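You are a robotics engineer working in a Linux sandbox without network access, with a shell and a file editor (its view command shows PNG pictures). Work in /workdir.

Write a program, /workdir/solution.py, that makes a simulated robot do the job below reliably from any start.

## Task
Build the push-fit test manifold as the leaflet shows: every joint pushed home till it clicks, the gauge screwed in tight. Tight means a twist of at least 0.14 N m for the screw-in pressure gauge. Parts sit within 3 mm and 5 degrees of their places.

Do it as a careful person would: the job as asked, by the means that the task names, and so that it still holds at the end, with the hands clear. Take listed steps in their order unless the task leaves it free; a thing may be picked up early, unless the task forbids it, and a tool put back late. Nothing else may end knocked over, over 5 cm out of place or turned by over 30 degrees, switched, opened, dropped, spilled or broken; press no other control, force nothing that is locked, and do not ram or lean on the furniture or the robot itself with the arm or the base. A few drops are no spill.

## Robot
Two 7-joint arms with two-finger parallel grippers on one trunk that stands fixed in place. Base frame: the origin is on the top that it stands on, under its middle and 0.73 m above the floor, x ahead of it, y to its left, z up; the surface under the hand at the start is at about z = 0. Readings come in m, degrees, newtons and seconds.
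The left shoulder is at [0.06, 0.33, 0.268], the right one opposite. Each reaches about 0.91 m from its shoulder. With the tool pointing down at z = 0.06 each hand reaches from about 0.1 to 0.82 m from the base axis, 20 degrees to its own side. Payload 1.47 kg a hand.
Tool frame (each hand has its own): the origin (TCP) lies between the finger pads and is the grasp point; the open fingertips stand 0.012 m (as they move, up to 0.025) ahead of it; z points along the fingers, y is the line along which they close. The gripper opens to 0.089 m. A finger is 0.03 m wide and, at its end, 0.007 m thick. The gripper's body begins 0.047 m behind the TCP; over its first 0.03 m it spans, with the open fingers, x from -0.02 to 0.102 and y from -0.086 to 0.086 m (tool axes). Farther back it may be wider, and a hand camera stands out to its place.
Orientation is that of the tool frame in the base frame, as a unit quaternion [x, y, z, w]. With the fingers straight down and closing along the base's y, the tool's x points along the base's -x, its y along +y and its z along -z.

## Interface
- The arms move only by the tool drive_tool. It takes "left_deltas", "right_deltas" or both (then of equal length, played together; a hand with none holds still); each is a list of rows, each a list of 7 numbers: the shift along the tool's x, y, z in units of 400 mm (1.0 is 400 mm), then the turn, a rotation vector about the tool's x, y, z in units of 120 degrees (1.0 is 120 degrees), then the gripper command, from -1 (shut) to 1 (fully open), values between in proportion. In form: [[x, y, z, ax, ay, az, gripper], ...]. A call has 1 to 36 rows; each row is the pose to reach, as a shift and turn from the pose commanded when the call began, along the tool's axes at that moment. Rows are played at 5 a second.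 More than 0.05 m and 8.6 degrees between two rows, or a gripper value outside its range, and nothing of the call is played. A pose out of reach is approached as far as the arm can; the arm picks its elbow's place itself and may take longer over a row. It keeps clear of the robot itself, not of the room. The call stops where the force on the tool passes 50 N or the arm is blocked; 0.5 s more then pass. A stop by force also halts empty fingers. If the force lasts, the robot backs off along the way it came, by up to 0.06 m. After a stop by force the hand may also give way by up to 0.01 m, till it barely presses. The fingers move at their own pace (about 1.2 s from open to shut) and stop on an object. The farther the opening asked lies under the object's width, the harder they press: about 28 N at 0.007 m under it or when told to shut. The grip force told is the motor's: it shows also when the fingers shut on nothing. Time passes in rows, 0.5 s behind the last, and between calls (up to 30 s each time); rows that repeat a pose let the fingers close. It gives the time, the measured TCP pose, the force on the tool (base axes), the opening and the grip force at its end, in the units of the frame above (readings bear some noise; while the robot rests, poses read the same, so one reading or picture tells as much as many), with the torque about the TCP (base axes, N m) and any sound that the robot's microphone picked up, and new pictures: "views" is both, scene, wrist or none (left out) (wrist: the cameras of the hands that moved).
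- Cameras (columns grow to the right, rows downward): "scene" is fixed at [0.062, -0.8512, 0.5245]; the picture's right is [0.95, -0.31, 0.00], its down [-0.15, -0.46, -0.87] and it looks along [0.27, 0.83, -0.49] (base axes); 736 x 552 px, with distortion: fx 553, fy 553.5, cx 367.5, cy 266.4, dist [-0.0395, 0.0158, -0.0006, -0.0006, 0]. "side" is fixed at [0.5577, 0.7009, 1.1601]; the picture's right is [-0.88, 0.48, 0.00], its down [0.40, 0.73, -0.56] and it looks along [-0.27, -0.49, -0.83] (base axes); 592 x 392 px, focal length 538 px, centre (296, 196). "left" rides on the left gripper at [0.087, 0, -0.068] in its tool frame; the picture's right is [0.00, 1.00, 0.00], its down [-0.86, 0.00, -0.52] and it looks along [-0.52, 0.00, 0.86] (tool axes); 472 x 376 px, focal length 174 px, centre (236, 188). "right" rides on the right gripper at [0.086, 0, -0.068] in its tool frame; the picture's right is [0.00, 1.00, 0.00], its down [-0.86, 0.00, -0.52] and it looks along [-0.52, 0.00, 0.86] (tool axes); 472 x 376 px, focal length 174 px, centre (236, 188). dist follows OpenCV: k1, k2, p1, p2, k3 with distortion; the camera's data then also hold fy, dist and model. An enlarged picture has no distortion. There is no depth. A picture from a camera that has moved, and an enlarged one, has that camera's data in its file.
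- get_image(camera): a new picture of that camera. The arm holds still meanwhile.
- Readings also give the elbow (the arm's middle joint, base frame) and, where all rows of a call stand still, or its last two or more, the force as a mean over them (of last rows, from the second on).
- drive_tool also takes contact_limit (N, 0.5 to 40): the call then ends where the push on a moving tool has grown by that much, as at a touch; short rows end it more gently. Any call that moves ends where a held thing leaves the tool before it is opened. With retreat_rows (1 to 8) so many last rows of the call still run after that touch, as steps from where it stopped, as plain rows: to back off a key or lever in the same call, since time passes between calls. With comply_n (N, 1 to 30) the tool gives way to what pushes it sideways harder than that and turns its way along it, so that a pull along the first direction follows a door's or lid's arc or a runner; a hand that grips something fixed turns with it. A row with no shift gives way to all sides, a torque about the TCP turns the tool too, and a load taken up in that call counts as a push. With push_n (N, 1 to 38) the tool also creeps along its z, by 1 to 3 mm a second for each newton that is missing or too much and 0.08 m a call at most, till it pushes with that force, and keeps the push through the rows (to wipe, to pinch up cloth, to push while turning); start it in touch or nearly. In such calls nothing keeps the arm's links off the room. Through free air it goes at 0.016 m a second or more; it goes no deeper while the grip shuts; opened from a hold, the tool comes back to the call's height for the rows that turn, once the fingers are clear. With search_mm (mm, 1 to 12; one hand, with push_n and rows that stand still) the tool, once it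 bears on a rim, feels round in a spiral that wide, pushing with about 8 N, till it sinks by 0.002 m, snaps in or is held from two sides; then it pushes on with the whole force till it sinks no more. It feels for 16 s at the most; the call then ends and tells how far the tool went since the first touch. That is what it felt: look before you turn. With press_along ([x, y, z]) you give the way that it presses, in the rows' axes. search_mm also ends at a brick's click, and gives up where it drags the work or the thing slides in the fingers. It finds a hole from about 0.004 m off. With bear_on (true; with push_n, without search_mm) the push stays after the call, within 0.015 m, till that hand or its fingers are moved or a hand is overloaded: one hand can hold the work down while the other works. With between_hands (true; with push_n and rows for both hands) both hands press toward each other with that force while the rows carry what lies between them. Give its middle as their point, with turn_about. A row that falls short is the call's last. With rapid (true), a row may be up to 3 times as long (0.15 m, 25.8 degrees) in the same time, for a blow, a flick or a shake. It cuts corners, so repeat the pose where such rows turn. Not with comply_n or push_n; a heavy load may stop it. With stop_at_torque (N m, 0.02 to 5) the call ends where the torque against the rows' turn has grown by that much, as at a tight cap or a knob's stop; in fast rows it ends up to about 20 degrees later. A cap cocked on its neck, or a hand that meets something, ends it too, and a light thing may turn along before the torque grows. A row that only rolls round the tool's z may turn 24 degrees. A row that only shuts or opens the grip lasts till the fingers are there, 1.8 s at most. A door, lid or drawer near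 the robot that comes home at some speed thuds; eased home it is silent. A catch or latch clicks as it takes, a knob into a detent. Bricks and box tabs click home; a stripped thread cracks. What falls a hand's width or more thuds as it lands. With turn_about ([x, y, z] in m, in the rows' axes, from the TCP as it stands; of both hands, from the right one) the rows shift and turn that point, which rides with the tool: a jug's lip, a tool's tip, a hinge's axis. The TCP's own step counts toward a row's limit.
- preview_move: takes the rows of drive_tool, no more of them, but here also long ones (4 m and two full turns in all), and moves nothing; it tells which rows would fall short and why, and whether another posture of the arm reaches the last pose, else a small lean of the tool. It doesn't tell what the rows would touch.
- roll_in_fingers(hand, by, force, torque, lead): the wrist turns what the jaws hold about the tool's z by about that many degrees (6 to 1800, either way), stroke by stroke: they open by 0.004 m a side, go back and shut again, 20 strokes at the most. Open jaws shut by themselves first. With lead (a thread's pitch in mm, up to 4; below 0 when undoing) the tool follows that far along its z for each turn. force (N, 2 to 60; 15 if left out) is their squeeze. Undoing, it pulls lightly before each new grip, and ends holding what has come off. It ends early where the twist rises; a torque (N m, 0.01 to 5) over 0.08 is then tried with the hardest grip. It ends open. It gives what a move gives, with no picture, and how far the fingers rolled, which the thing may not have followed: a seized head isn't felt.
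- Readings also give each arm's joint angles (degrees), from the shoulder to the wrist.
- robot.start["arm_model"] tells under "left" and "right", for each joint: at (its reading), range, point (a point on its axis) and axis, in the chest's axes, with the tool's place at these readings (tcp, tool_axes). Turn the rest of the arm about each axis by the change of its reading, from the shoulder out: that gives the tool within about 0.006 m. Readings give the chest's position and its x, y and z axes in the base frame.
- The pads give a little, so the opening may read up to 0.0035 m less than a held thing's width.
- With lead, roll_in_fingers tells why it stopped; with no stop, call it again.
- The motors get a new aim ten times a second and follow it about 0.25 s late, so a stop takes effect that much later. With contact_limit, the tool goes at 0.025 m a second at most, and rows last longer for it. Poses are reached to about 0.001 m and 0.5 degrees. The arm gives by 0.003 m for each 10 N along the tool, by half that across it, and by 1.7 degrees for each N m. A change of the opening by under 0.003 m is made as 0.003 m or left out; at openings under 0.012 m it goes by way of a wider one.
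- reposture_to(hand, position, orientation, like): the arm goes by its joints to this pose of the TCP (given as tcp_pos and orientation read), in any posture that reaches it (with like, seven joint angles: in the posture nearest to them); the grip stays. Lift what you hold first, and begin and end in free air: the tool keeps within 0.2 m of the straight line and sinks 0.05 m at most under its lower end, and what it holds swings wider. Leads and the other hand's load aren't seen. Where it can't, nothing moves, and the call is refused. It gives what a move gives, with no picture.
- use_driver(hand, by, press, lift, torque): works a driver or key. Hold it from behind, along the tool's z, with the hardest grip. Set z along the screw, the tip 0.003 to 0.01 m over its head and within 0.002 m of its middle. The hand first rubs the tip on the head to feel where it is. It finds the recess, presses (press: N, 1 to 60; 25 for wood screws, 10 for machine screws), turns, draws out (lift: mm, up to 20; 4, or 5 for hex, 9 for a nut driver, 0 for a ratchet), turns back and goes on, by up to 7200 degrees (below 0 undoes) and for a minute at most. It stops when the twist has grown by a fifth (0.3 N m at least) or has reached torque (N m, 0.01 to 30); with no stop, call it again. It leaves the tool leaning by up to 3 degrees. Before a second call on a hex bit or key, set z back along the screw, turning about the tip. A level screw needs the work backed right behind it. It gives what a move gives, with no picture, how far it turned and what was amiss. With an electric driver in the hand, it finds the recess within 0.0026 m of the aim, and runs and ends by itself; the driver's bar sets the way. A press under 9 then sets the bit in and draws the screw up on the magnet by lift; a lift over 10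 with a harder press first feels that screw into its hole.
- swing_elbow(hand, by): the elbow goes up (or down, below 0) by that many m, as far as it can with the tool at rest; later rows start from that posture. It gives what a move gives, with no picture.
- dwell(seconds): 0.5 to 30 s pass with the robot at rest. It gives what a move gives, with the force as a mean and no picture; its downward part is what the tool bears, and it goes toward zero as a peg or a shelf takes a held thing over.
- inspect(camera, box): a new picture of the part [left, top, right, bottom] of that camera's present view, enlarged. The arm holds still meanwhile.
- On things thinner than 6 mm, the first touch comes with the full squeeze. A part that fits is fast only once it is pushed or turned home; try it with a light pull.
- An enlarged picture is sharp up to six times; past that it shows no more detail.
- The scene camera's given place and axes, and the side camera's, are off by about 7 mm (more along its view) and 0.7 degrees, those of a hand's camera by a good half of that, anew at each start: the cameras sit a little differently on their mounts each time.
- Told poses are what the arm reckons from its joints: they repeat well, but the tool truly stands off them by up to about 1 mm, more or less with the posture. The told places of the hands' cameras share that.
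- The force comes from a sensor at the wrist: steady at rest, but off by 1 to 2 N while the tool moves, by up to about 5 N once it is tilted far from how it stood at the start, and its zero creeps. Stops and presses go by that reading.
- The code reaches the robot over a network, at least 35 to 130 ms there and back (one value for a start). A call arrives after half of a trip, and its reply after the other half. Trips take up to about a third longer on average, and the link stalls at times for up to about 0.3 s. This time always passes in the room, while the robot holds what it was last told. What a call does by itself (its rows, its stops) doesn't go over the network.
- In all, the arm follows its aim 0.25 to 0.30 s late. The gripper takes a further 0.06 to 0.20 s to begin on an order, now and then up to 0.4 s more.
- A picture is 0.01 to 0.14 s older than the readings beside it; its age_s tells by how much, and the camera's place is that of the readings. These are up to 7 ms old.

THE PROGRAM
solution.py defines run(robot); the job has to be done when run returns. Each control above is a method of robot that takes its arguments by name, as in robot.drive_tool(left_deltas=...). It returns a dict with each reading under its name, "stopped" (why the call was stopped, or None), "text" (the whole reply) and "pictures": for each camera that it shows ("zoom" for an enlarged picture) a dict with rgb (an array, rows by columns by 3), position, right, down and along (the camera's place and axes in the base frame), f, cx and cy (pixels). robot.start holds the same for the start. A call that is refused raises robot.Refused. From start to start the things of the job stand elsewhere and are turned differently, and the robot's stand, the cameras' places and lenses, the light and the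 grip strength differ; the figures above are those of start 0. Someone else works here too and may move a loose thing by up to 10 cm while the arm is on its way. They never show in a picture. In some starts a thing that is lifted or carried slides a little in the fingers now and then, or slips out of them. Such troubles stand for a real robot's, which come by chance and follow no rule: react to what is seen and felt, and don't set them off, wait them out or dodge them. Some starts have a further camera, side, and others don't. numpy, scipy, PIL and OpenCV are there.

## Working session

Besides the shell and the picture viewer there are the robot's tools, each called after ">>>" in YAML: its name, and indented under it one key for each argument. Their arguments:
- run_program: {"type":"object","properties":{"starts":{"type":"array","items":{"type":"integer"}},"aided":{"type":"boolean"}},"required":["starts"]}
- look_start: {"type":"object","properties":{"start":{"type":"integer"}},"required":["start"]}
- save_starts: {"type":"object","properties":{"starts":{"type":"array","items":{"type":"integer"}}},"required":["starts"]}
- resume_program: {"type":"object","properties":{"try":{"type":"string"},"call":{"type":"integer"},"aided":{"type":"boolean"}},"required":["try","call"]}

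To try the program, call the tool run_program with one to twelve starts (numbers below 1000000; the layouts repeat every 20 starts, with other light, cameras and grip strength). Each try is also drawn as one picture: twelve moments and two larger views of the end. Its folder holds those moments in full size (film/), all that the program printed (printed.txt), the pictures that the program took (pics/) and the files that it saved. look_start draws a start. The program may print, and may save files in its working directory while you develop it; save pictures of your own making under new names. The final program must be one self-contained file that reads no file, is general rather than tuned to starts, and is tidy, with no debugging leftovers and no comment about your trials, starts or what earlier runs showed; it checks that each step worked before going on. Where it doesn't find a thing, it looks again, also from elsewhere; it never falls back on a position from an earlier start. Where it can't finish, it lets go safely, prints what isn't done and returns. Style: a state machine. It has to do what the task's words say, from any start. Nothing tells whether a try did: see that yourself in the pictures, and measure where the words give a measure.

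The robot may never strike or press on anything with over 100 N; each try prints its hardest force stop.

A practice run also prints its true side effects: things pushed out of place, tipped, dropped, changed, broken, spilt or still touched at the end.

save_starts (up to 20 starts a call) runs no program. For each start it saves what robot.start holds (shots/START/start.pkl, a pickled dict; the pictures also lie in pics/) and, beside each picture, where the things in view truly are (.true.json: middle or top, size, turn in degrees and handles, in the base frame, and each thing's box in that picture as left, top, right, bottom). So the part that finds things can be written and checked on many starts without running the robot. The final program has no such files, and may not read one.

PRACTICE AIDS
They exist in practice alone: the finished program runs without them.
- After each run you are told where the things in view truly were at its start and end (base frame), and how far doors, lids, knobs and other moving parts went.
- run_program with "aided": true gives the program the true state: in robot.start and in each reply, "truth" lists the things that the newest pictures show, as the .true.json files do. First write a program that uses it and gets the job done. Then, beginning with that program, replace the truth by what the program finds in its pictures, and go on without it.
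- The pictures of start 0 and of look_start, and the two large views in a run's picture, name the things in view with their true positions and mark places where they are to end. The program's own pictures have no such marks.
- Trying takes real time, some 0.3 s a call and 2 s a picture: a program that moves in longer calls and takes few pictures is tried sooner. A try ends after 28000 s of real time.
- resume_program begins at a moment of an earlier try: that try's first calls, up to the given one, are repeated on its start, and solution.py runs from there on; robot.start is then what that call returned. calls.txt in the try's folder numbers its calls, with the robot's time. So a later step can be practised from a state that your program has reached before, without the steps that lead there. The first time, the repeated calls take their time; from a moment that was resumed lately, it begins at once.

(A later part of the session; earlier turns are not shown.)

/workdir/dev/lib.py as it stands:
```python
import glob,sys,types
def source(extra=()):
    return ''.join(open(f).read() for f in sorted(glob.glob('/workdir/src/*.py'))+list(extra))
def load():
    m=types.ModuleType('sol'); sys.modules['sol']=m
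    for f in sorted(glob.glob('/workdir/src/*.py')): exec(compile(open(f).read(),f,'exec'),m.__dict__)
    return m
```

```bash
cd /workdir; sed -n 1,290p src/80_job.py
```

```text
# ---------------------------------------------------------------------------
# The job
# ---------------------------------------------------------------------------

THREAD_PITCH = 1.4      # mm
TIGHT = 0.2             # N m; the task asks for 0.14 at least
HARDEST_PUSH = 37       # N
SIDEWAYS_GIVE = 0.15 * MM   # how far the arm gives for each newton across the tool
MOST_SETBACKS = 12      # for one step


class Job:
    """A state machine: each state is a method that gives the next state, or None at the end.

    survey > calibrate > [search >] next_step
    next_step > [search >] approach > grip > set_down > next_step, for a part that would get shut in
    next_step > [search >] approach > grip [> set_down > approach > grip] > carry > align > seat
              > push or screw > release > check [> press, twist or take_out > ...] > next_step
    next_step > finish, when all is mounted and the lever has been checked once more
    A setback in any state leads to recover, and too many in one step lead to give_up.
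    """

    def __init__(self, robot):
        self.link, self.bench = Link(robot), Bench()
        self.hands = right, left = Hand(self.link, 'right'), Hand(self.link, 'left')
        right.other, left.other = left, right
        self.planner = Planner(self.bench, self.hands)
        self.overviews, self.setbacks, self.presses = [], 0, 0
        self.unweighed = set(STEPS)                 # parts that may yet have to be moved ahead of their turn
        self.sought = set()                         # parts that the last search did not find
        self.rechecks = ['shut-off valve']          # what later steps may have disturbed
        self.part = self.joint = None               # the step in hand
        self.early = False                          # the part is only being moved, ahead of its turn
        self.hand = self.watcher = None             # who does it, and who looks on from the side
        self.view = None                            # the newest picture of the part where it lies
        self.staging = False                        # the part has to be set down and taken anew
        self.seen = None                            # the joint as the working hand finds it
        self.seated = self.fast = False             # the part stands in its joint; it has clicked or is tight

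    def run(self):
        state = self.survey
        while state is not None:
            try:
                state = state()
            except Setback as setback:
                print(f'{state.__name__}: {setback}')
                self.setbacks += 1
                state = self.recover
            if self.setbacks > MOST_SETBACKS:
                self.setbacks, state = 0, self.give_up

    # ----- getting about -----

    def travel(self, move):
        """Takes the hand along a clear way to the pose above the move's goal."""
        hand = move.hand
        hand.entered = None
        if hand.load is None:
            hand.set_opening(min(move.opening, hand.opening))
        for direct in (True, False, False):
            solids = self.bench.solids(hand.load) + hand.other.solids()
            way = hand.arm.route(hand.posture, move.posture, solids, hand.spheres(), self.planner.random, direct)
            if way is None:
                break
            with suppress(NoWay):
                for posture in way[:-1]:
                    hand.reposture(posture, hand.arm.tcp(posture))
                hand.reposture(move.posture, move.above)
                hand.opening = move.opening if hand.load is None else hand.opening
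                hand.entered = move
                return hand.move(move.above)
        raise NoWay(f'no clear way for the {hand.side} arm')

    def take_first(self, moves):
        """Travels the first of the moves that has a clear way, after the other hand has made room."""
        for move in itertools.islice((move for move in moves if not move.is_like(self.planner.barred)), 4):
            with suppress(NoWay):
                self.make_room(move.hand)
                self.travel(move)
                return move
            self.planner.barred.append(move)
        raise NoWay('no way to get a hand there')

    def rest(self, hand):
        if hand.load is None and hand.rest is not None and np.abs(hand.posture - hand.rest).max() > 0.15:
            pose = hand.arm.tcp(hand.rest)
            self.travel(Move(hand, pose, pose, hand.rest, 0, hand.opening))

    def make_room(self, hand):
        """Sends the other hand to its rest; where this one bars its way, this one goes first."""
        try:
            self.rest(hand.other)
        except NoWay:
            self.rest(hand)
            self.rest(hand.other)

    def aim_at(self, hands, target, distance, azimuths, slants):
        """Brings the camera of one of the hands near the target. Gives that hand."""
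        return self.take_first(cheapest_first(
            move for hand in hands for move in self.planner.viewpoints(hand, target, distance, azimuths, slants))).hand

    # ----- states: finding things -----

    def survey(self):
        """Looks over the bench from above with both hands and finds the table and what stands fixed on it."""
        for hand in sorted(self.hands, key=lambda hand: abs(hand.pose[1, 3])):
            self.travel(self.planner.perch(hand, 0.29 + 0.01 * (self.setbacks % 4), (0.29, 0.33, 0.25)))
        self.overviews = [hand.overview() for hand in self.hands]
        self.bench.find_table(self.overviews)
        for name in self.bench.fixtures:
            if not self.bench.find_fixture(name, self.overviews):
                raise Setback(f'the {name} was not found')
        self.bench.surveyed = True
        for hand in self.hands:
            hand.rest = self.planner.perch(hand, 0.22, (0.52, 0.48, 0.44, 0.40)).posture
        return self.calibrate

    def calibrate(self):
        """Learns how each hand's camera sits on its mount, and where the manifold is, from views of it."""
        manifold, pairs = self.bench.fixtures['manifold'], []
        tees = carry(manifold.pose, np.array([(x, y, z) for y in TEES.values() for x, z in ((0, TEE_TOP), (-31, 20))]) * MM)
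        for hand, overview in zip(self.hands, self.overviews):
            outward, views = np.sign(hand.arm.shoulder[1]), [overview]
            for azimuth in (190, 280, 10):
                azimuths = outward * (azimuth + np.array([0, -15, 15, -30, 30]))
                views.append(self.aim_at([hand], tees.mean(0), 0.27, azimuths, (19, 2, 39)).look(tees, 0.02))
            pairs += [(view, manifold) for view in views]
        for widths in ((6, 3, 1.5), (1, 0.6)):
            fit(pairs, [Unknown(hand.lens, 'correction', 4, 0.5) for hand in self.hands]
                + [Unknown(manifold, 'pose', (6, 6, 0), (0, 0, 1), manifold.pose)], [], widths)
        for name in ('board', 'rack', 'leaflet'):
            body = self.bench.fixtures[name]
            fit([(view, body) for view in self.overviews], [Unknown(body, 'pose', (8, 8, 0), (0, 0, 2), body.pose)],
                self.bench.known(), (5, 2.5, 1.2))
        for part in self.bench.missing():
            self.bench.find_part(part, self.overviews)
        self.overviews = []
        return self.search

    def next_step(self):
        bench, self.setbacks, self.presses = self.bench, 0, 0
        self.planner.start_afresh()
        to_do = [name for name in STEPS if name not in bench.mounted]
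        if not to_do + self.rechecks:
            return self.finish
        self.part = self.part_to_move(to_do[1:])
        self.early = self.part is not None
        if not self.early:
            self.part = bench.parts[to_do[0] if to_do else self.rechecks.pop()]
        self.joint = bench.joint(self.part)
        self.seated = self.fast = self.part.name in bench.mounted
        return self.check if self.seated else self.search

    def part_to_move(self, later):
        """A part of the later steps that would get shut in where it lies and can be taken now, or None."""
        for name in [name for name in later if name in self.unweighed]:
            part = self.bench.parts[name]
            if part.pose is None or not self.planner.gets_shut_in(part):
                self.unweighed.remove(name)
            elif self.planner.best_pick(part, to_mount=False):
                self.unweighed.remove(name)
                return part
        return None

    def search(self):
        """Looks for missing parts from close by: where they were, at the rack, then all over the table."""
        bench = self.bench
        places = [(place, (19, 2, 39)) for name, place in bench.last_seen.items() if bench.parts[name].pose is None]
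        if any(map(is_pipe, bench.missing())):
            places.append((bench.fixtures['rack'].point(0.05), (44, 30)))
        grid = [np.array([x, y, 0]) for x in (0.08, 0.26, 0.44, 0.6, -0.08) for y in (-0.16, 0.16, -0.36, 0.36, 0, -0.55, 0.55)]
        grid.sort(key=lambda place: np.linalg.norm(place - places[0][0]) if places else 0)
        places += [(place, (19, 2, 39)) for place in grid if bench.on_table(place)]
        for turned, (place, slants) in itertools.product((0, 150), places):
            if self.part not in bench.missing() and (turned or self.sought.issuperset(bench.missing())):
                break
            with suppress(NoWay):
                self.search_at(place, turned + np.arange(180, 540, 30), slants)
        self.sought = set(bench.missing())
        if self.part in self.sought:
            self.setbacks += 5
            raise Setback(f'the {self.part.name} was not found')
        return self.next_step if self.part is None else self.approach

    def search_at(self, place, azimuths, slants):
        """Looks round the place, and at whatever may be a missing part there also from another side."""
        hand, leads = self.aim_at(self.hands, place, 0.3, azimuths, slants), []
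        view = hand.look(place, 0.14)
        for part in self.bench.missing():
            for score, pose, _ in ranked(self.bench.sightings(part, view, True))[:2]:
                if score > FAINT:
                    middle = carry(pose, part.length / 2 * UP)
                    leads.append((score, part, middle, hand.look(middle, part.length / 2 + 0.035)))
        for _, part, middle, first in ranked(leads):
            if part.pose is None:
                azimuths = bearing(first.pose[:3, 3] - middle) + np.array([120, -120, 150, -150, 90, -90, 180, 60, -60])
                second = self.aim_at(self.hands, middle, 0.23, azimuths, (38, 28, 50)).look(middle, part.length / 2 + 0.045)
                self.bench.identify(part, [first, second], middle)

    # ----- states: taking a part -----

    def approach(self):
        """Brings a hand over the part and makes sure, from close by, how the part lies."""
        part = self.part
        for attempt in range(8):
            move = self.planner.best_pick(part, to_mount=not self.early)
            if move is None:
                self.planner.start_afresh()
                self.setbacks += 2
                self.bench.lose(part)
                raise NoWay(f'no way to take the {part.name}')
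            with suppress(NoWay):
                self.hand, self.staging, planned = self.take_first([move]).hand, move.staging, part.pose
                self.examine()
                distance, degrees = move.follow(part, planned)
                if distance < max(2, attempt + 1) * MM and degrees < 4 + attempt:
                    return self.grip
                self.hand.entered = None
        raise Setback(f'the {part.name} could not be approached')

    def leniency(self):
        """A part that keeps being found again where it was is hard to make out from here; less is asked of its looks."""
        return 0.05 * max(0, self.setbacks - 2)

    def examine(self):
        part = self.part
        self.view = self.hand.look(part.middle(), part.length / 2 + 0.03)
        if not self.bench.confirm(part, self.view, self.leniency()):
            raise Setback(f'the {part.name} is no longer where it was')

    def grip(self):
        """Goes down to the part, with a last look on the way, grips it and lifts it."""
        hand, part = self.hand, self.part
        move, planned = hand.entered, part.pose
        hand.go(way_out(move.goal, RISE), stride=0.02, rest=1)
        view = hand.look(part.middle(), part.length / 2 + 0.01)
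        rating = self.bench.settle(part, view, self.view) + self.bench.resemblance(part, view)
        sideways = np.cross((part.pose - planned)[:3, 3], unit(part.middle() - view.pose[:3, 3]))
        if rating < -0.15 - 3 * self.leniency() or np.linalg.norm(sideways) > 0.005:
            part.pose = planned
            raise Setback(f'the {part.name} has moved')
        move.follow(part, planned)
        self.close_in()
        if not hand.back_out():
            raise Setback('the lift was stopped')
        self.check_load()
        return self.set_down if self.staging else self.carry

    def close_in(self):
        hand, move = self.hand, self.hand.entered
        hand.go(lifted(move.goal, 0.028))
        if not hand.move(move.goal, stride=0.003, contact_limit=6):
            if np.linalg.norm((hand.pose - move.goal)[:3, 3]) > 0.003:
                self.planner.barred.append(move)
                raise Setback(f'the fingers met something on their way down to the {self.part.name}')
            hand.go(lifted(hand.pose, 0.001))
        hand.take(self.part, move.grasp)

    def check_load(self):
        """Makes sure that the part is still between the fingers, and finds how it sits there.
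        Says whether it sits as before."""
        self.hand.confirm_hold()
        view = self.hand.look([self.part.point(0), self.part.point(self.part.length)], 0.015)
        return self.hand.find_load([view], []) < 0.0025

    def bring(self, plan):
        """Carries the part by one of the planned moves, and plans anew if it has slid on the way."""
        for _ in range(3):
            move = self.take_first(plan())
            if self.check_load():
                break
        return move

    def set_down(self):
        """Sets the part down where it can be taken the right way."""
        self.put_on_table(lambda: self.planner.useful_stagings(self.hand))
        self.setbacks += 1
        self.examine()
        return self.next_step if self.early else self.approach

    def put_on_table(self, plan):
        hand = self.hand
        move = self.bring(plan)
        hand.go(way_out(move.goal, RISE), stride=0.02, rest=1)
        if hand.move(lifted(move.goal, 0.006), stride=0.004, contact_limit=6):
            hand.move(lifted(move.goal, -0.005), stride=0.001, contact_limit=3)
        hand.confirm_hold()
        hand.let_go(move.opening)
```

```bash
cd /workdir; sed -n 291,560p src/80_job.py
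```

```text
        hand.back_out()

    # ----- states: mounting it -----

    def carry(self):
        """Brings the part over its joint, and the free hand's camera to the side of it."""
        hand, part = self.hand, self.part
        self.bring(lambda: self.planner.mountings(hand, part, inverse(hand.in_tool), hand.span))
        self.watcher = None
        with suppress(NoWay):
            self.watcher = self.take_first(self.planner.side_views(hand, self.joint)).hand
        return self.align

    def sight_joint(self):
        """Finds how the part sits in the fingers and where its joint is, from both in the same pictures."""
        hand, part, mouth = self.hand, self.part, self.joint.mouth
        hand.confirm_hold()
        points = [part.point(0), part.point(min(part.length, 0.05)), mouth, mouth - 0.015 * UP]
        views = [each.look(points, part.radius + 0.008) for each in (hand, self.watcher) if each is not None]
        host = replace(self.joint.host)
        others = self.bench.known(self.joint.host) + [host]
        unknowns = [Unknown(host, 'pose', (1, 1, 0.7), 0, shift(*mouth))]
        unknowns += [Unknown(view, 'told', slack, 0.12, view.told) for view, slack in zip(views, (0.3, 1.5))]
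        fit([(view, host) for view in views], unknowns, others, (2.5, 1.2, 0.6, 0.3))
        hand.find_load(views, others)
        heading = bearing(part.pose[:3, 0])
        if has_lever(part) and abs(wrapped(heading - self.joint.heading)) < 7:
            heading = self.joint.heading
        self.seen = replace(self.joint, mouth=carry(host.pose @ inverse(self.joint.host.pose), mouth), heading=heading)

    def held_at(self, height, aside=(0, 0)):
        """The tool's pose that puts the held part's end so high above the joint's mouth."""
        return shift(*aside) @ self.seen.place(height, self.seen.heading) @ inverse(self.hand.in_tool)

    def offset(self):
        """From the joint's mouth to the held part's end."""
        return self.part.pose[:3, 3] - self.seen.mouth

    def align(self):
        """Lines the part up over its joint."""
        for height in (0.008, 0.004, 0.004, 0.004):
            self.sight_joint()
            if self.offset()[2] < 0.01 and np.linalg.norm(self.offset()[:2]) < 0.001 and lean(self.part.pose) < 1.2:
                break
            self.hand.go(self.held_at(height), stride=0.01, rest=1)
        return self.seat

    def seat(self):
        """Lowers the part gently; where it lands on the rim, tries again a little aside."""
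        hand, inside = self.hand, 0.0025 if is_gauge(self.part) else 0.006
        self.link.clicks = 0
        for aside in [(0, 0)] + [(turn('z', angle) @ spot(1.5, 0))[:2, 3] for angle in range(0, 360, 60)]:
            hand.go(self.held_at(0.003, aside), stride=0.01, rest=1)
            hand.tare()
            hand.move(self.held_at(-inside - 0.0035, aside), stride=0.001, contact_limit=9)
            hand.confirm_hold()
            if self.offset()[2] < -inside:
                return self.screw if is_gauge(self.part) else self.push
        raise Setback(f'the {self.part.name} does not go in')

    def bear_down(self, lowest):
        """Pushes straight down, harder step by step, till the joint clicks or the tool is down at the lowest height."""
        hand = self.hand
        for _ in range(16):
            if self.link.clicks or hand.force[2] > HARDEST_PUSH or hand.pose[2, 3] < lowest:
                break
            hand.move(shift(*SIDEWAYS_GIVE * hand.force[:2], -0.002) @ hand.aim)
        self.fast = self.link.clicks > 0
        hand.move(hand.pose, stride=0.005)

    def push(self):
        """Pushes the part home as far as the grip allows: it may slide between the pads first."""
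        hand, home = self.hand, self.held_at(-self.joint.depth)[2, 3]
        hand.move(lifted(hand.aim, home - hand.aim[2, 3]), stride=0.002, contact_limit=15)
        self.bear_down(home - 0.0035)
        if not self.fast and not all(map(self.is_held_sideways, (-1, 1))):
            raise Setback(f'the {self.part.name} has missed its joint')
        return self.release

    def is_held_sideways(self, side):
        hand, middle = self.hand, self.hand.aim
        free = hand.move(middle @ shift(y=0.004 * side), stride=0.001, contact_limit=5)
        hand.move(middle)
        return not free

    def screw(self):
        """Rolls the gauge in between the fingers till the twist has risen to the torque asked for."""
        hand = self.hand
        with suppress(NoWay):
            self.rest(hand.other)
        self.leave_in_joint()
        for _ in range(5):
            stopped = hand.roll(by=1800, lead=THREAD_PITCH, torque=TIGHT, force=25)
            if stopped:
                self.fast = 'torque asked' in stopped
                break
        return self.release

    def leave_in_joint(self):
        part, self.seated = self.part, True
        part.pose = self.joint.place(-self.joint.depth, bearing(part.pose[:3, 0]))
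        part.sunk = self.joint.depth * (is_pipe(part) or is_gauge(part))
        self.hand.let_go()

    def release(self):
        hand = self.hand
        move, hand.entered = hand.entered, None
        self.leave_in_joint()
        hand.set_opening(move.opening)
        hand.go(hand.aim @ shift(z=-DRAW_BACK), stride=0.015)
        return self.check

    def check(self):
        """Sees to what the part in its joint still lacks. A click tells that a push fit is home;
        the gauge's height, the lever's heading and a part that has not clicked are looked at."""
        part = self.part
        if not self.fast or is_gauge(part) or has_lever(part):
            proud = self.view_mounted()
            if proud is None and not self.fast:
                self.seated = False
                self.bench.lose(part)
                raise Setback(f'the {part.name} is not in its joint')
            if is_gauge(part) and self.fast and (proud or 0) > 0.0028 and part.name not in self.bench.mounted:
                return self.take_out
        if not self.fast:
            return self.twist if is_gauge(part) else self.press if self.presses < 2 else self.take_out
        if has_lever(part) and abs(self.lever_error()) > min(2 + 0.25 * self.setbacks, 3.5):
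            return self.twist
        self.bench.mounted.add(part.name)
        return self.next_step

    def lever_error(self):
        return wrapped(self.joint.heading - bearing(self.part.pose[:3, 0]))

    def view_mounted(self):
        """How far the part stands proud of its place, or None if it is not seen there. Notes its heading."""
        part, joint, host = self.part, self.joint, self.joint.host
        headings, ends = range(0, 360, 10 if has_lever(part) else 360), np.array([joint.mouth, part.point(part.length)])
        sides, slants = np.array([0, -30, 30, -60, 60, -90, 90, -135, 135]), (55, 68, 40)
        if has_lever(part):     # from high up the lever shows whichever way it faces
            sides, slants = bearing(part.pose[:3, 0]) + sides[:5], (32, 20, 40, 10)
        for first in (0, 90, -90):
            view = self.aim_at(self.hands, ends.mean(0), 0.22, first + sides, slants).look(ends, 0.03)
            guesses = [joint.place(height * MM - joint.depth, heading) for height in (0, 4, 8, 12) for heading in headings]
            found, base = replace(part, front=2), replace(host)
            _, found.pose = best(match(view, found, guesses, self.bench.known(part), 0.002, 0.0007))
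            support = fit([(view, found), (view, base)], [Unknown(found, 'pose', (1, 1, 3), (1, 1, 6), found.pose),
                                                          Unknown(view, 'told', 1.0, 0.12, view.told)],
                          self.bench.known(part, host) + [base, found], (2.5, 1.2, 0.6, 0.3))[0]
            if support > 0.4:
                part.pose = joint.place(-joint.depth, bearing(found.pose[:3, 0]))
                return (found.pose - part.pose)[2, 3]
        return None

    def press(self):
        """Presses on the part's top with shut fingers till the joint clicks."""
        move = self.take_first(self.planner.pressings(self.part))
        hand = self.hand = move.hand
        self.link.clicks, self.presses = 0, self.presses + 1
        hand.go(lifted(move.goal, 0.02), stride=0.015, rest=1)
        hand.tare()
        if hand.move(lifted(move.goal, -0.005), stride=0.002, contact_limit=5):
            raise Setback(f'the fingers did not meet the {self.part.name}')
        self.bear_down(move.goal[2, 3] - 0.004)
        hand.back_out()
        if not self.fast:
            self.planner.barred.append(move)
            raise Setback(f'the {self.part.name} did not click')
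        return self.check

    def regrip(self, angle):
        """Takes the part anew where it stands, with room to turn it by the angle or by a share of it, which it gives."""
        for share in (1, 0.5, 0.25):
            moves = self.planner.turning_picks(self.part, share * angle)
            if moves:
                break
        self.hand = self.take_first(moves).hand
        self.hand.go(way_out(self.hand.entered.goal, RISE), stride=0.02)
        self.close_in()
        return share * angle

    def take_out(self):
        """Takes out a part that will not go home, to mount it afresh. The yellow pipe then was the wrong way up."""
        self.regrip(0)
        hand, part = self.hand, self.part
        self.setbacks += 1
        if is_gauge(part):
            hand.roll(by=-1800, lead=-THREAD_PITCH, force=40)
            hand.set_opening(0)
        self.fast = not hand.move(lifted(hand.aim, 0.008), stride=0.002, contact_limit=12)
        if self.fast:
            self.bench.mounted.add(part.name)
            return self.release
        self.seated, self.presses = False, 0
        if part.name == 'yellow pipe':
            hand.in_tool = inverse(hand.pose) @ part.reversed()
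        hand.back_out()
        self.check_load()
        return self.set_down

    def twist(self):
        """Swivels the valve till its lever faces the dots, or goes on screwing the gauge in."""
        angle = self.regrip(self.lever_error() * has_lever(self.part))
        hand, part, move = self.hand, self.part, self.hand.entered
        self.setbacks += 1
        if is_gauge(part):
            return self.screw
        axis, start = shift(*part.pose[:3, 3]), hand.aim
        arc = [axis @ turn('z', step) @ inverse(axis) @ start for step in np.linspace(0, angle, 3 + int(abs(angle) / 5))]
        hand.play(arc[1:] + arc[-1:])
        move.goal, move.above = hand.aim, way_out(hand.aim, LIFT)
        self.leave_in_joint()
        hand.set_opening(move.opening)
        hand.back_out()
        return self.check

    # ----- states: when things go wrong, and the end -----

    def get_clear(self):
        """Notes a part that has fallen, and takes the hands out of whatever they are in."""
        for hand in self.hands:
            fallen = hand.load is not None and not hand.holds()
            if hand.load is not None and self.seated or fallen and np.linalg.norm(self.part.point(0) - self.joint.mouth) < 0.025:
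                self.leave_in_joint()
            elif fallen:
                self.bench.lose(hand.load)
                hand.let_go(hand.span)
            if hand.entered is not None:
                if hand.load is None:
                    hand.set_opening(hand.entered.opening)
                hand.back_out()

    def recover(self):
        """Goes on from where the step has got to. A grip that keeps failing is given up for a new one."""
        if self.hand is not None and self.hand.entered is not None:
            self.planner.note_failure(self.hand.entered)
        self.get_clear()
        if self.part is None:
            return self.search if self.hands[0].lens.correction[:3, 3].any() else self.survey
        if self.seated:
            return self.check
        if self.hand is not None and self.hand.load is not None:
            self.check_load()
            change = self.setbacks % 3 == 2 and not self.early
            return self.set_down if self.staging != change else self.carry
        return self.search

    def give_up(self):
        """Lets go safely. A part that could not be moved early is left for its turn, and the job goes on."""
        with suppress(Setback):
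            self.get_clear()
        if self.hand is not None and self.hand.load is not None:
            self.planner.start_afresh()
            with suppress(Setback):
                self.put_on_table(lambda: self.planner.stagings(self.hand, fall=np.inf))
        return self.next_step if self.early and all(hand.load is None for hand in self.hands) else self.finish

    def finish(self):
        for hand in self.hands + self.hands[:1]:
            with suppress(Setback):
                self.rest(hand)
        undone = [name for name in STEPS if name not in self.bench.mounted]
        print('Not done: ' + ', '.join(undone) if undone else 'The manifold is built.')


def run(robot):
    Job(robot).run()
```

```bash
cd /workdir; awk 'length>120 {printf "%s:%d (%d): %s\n", FILENAME, FNR, length, $0}' src/*.py; cat dev/build.py; cat dev/ed.py
```

```text
src/30_arm.py:60 (125):         near = np.flatnonzero(lowest < np.float32(solid.pose[2, 3] + np.abs(solid.pose[2, :3]) @ half + solid.bulge + reach))
src/30_arm.py:86 (128):             [(1, self.shoulder + up * along - out * outward[1], 0.057) for out, up in ((0.068, 0), (0.066, 0.06), (0.04, 0.12))]
src/40_vision.py:276 (123):         within, beyond = (canvas[tuple(np.round(pixels + offset * normals).astype(int).T[::-1])] for offset in (-1.3, 2.2))
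src/50_bench.py:208 (122):         for score, pose, view in ranked(sighting for view in views for sighting in self.sightings(part, view, False))[:4]:
src/50_bench.py:315 (125):             unknown = Unknown(part, 'pose', (0.2 if even else 2, 4, 4), (8, tilt, 20), shift(*middle) @ lying(bearing(axis)))
src/60_hand.py:96 (122):         return (np.linalg.norm((self.pose - move.above)[:3, 3]) < 0.03 and np.abs(self.posture - move.posture).max() < 0.6
src/60_hand.py:282 (121):             patch = cv2.warpAffine(sharp['rgb'].astype(np.float32), np.c_[ratio * np.eye(2), offset], whole.shape[1::-1],
src/60_hand.py:284 (122):             area = np.s_[scale * corner[1]:scale * (corner[1] + tile[1]), scale * corner[0]:scale * (corner[0] + tile[0])]
src/70_planner.py:97 (123):     return gap(solids, np.reshape(points, (-1, 1, 3)) + steps[..., None] * unit(eyes - points)[:, None], margin, 0.005) > 0
src/70_planner.py:132 (126):         stations += [(way_out(goals, height), loaded) for height in (RISE, (RISE + lift) / 2, lift) if RISE <= height <= lift]
src/70_planner.py:140 (121):             keep = arrived & arm.comfortable(postures) & (clearance > margin) & (np.abs(postures - before).max(1) < 0.45)
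src/70_planner.py:202 (125):                 if not (arrived[0] and arm.comfortable(postures)[0] and arm.clearance(postures, solids, gripper)[0] > 0.004):
src/70_planner.py:256 (122):             for move in self.reach(hand, np.array([choice[2] for choice in some]), costs, LIFT, opening, without=(part,)):
src/70_planner.py:267 (121):         tools = np.array([[joint.place(-joint.depth, heading) @ grasp.pose for heading in headings] for grasp in grasps])
src/70_planner.py:321 (126):         """Moves that bring the held part down however it sits in the fingers, so that it sinks so far at most when let go."""
src/70_planner.py:335 (123):         return self.placings(hand, hand.load, inverse(hand.in_tool), hand.span, spots) or self.lowerings(hand, spots, fall)
src/70_planner.py:342 (126):             if any(np.linalg.norm(pose[:3, 3] - other[:3, 3]) < 0.07 and pose[:3, 2] @ other[:3, 2] > 0.8 for other in tried):
src/70_planner.py:424 (122):         plain = in_sight(self.bench.fixtures['leaflet'].placed_solids() + holder.arm.column, backdrops, middle, 0.03, 0.0)
src/70_planner.py:426 (122):         costs = 3 * (1 - worth) + 1.5 * grid[:, 2] + 0.005 * (80 - grid[:, 1]) + (0.1 if is_pipe(part) else 0.45) * ~plain
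src/80_job.py:123 (124):         tees = carry(manifold.pose, np.array([(x, y, z) for y in TEES.values() for x, z in ((0, TEE_TOP), (-31, 20))]) * MM)
src/80_job.py:173 (128):         grid = [np.array([x, y, 0]) for x in (0.08, 0.26, 0.44, 0.6, -0.08) for y in (-0.16, 0.16, -0.36, 0.36, 0, -0.55, 0.55)]
src/80_job.py:199 (124):                 second = self.aim_at(self.hands, middle, 0.23, azimuths, (38, 28, 50)).look(middle, part.length / 2 + 0.045)
src/80_job.py:224 (121):         """A part that keeps being found again where it was is hard to make out from here; less is asked of its looks."""
src/80_job.py:434 (123):             guesses = [joint.place(height * MM - joint.depth, heading) for height in (0, 4, 8, 12) for heading in headings]
src/80_job.py:462 (121):         """Takes the part anew where it stands, with room to turn it by the angle or by a share of it, which it gives."""
src/80_job.py:499 (121):         arc = [axis @ turn('z', step) @ inverse(axis) @ start for step in np.linspace(0, angle, 3 + int(abs(angle) / 5))]
src/80_job.py:513 (129):             if hand.load is not None and self.seated or fallen and np.linalg.norm(self.part.point(0) - self.joint.mouth) < 0.025:
import sys,glob,zlib,base64; sys.path.insert(0,'/workdir/dev')
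import lib
# build.py [dbg] [rundir:snapname ...] [extra files]
a=sys.argv[1:]; extra=[]; tail=''
if a and a[0]=='dbg':
    extra=['/workdir/dev/hooks.py','/workdir/dev/x_run.py']; a=a[1:]; snaps=[]
    while a and ':' in a[0]:
        d,c=a[0].split(':'); f=sorted(glob.glob(f'/workdir/runs/{d}/snap{c}*.pkl'))[0]; print(f); snaps.append(base64.b64encode(zlib.compress(open(f,'rb').read())).decode()); a=a[1:]
    tail=f'\nSNAP={snaps!r}\n'
open('/workdir/solution.py','w').write(lib.source(extra+a)+tail)
def sub(f,a,b,c=1):
    import glob
    f=glob.glob('/workdir/src/'+f+'*')[0] if f.isdigit() else f
    s=open(f).read(); assert a in s,(f,a); assert c==0 or s.count(a)==1,('many',f,a); open(f,'w').write(s.replace(a,b))
def between(f,a,b,new):
    import glob
    f=glob.glob('/workdir/src/'+f+'*')[0] if f.isdigit() else f
    s=open(f).read(); i=s.index(a); j=s.index(b,i+1) if b else len(s); open(f,'w').write(s[:i]+new+s[j:])
```

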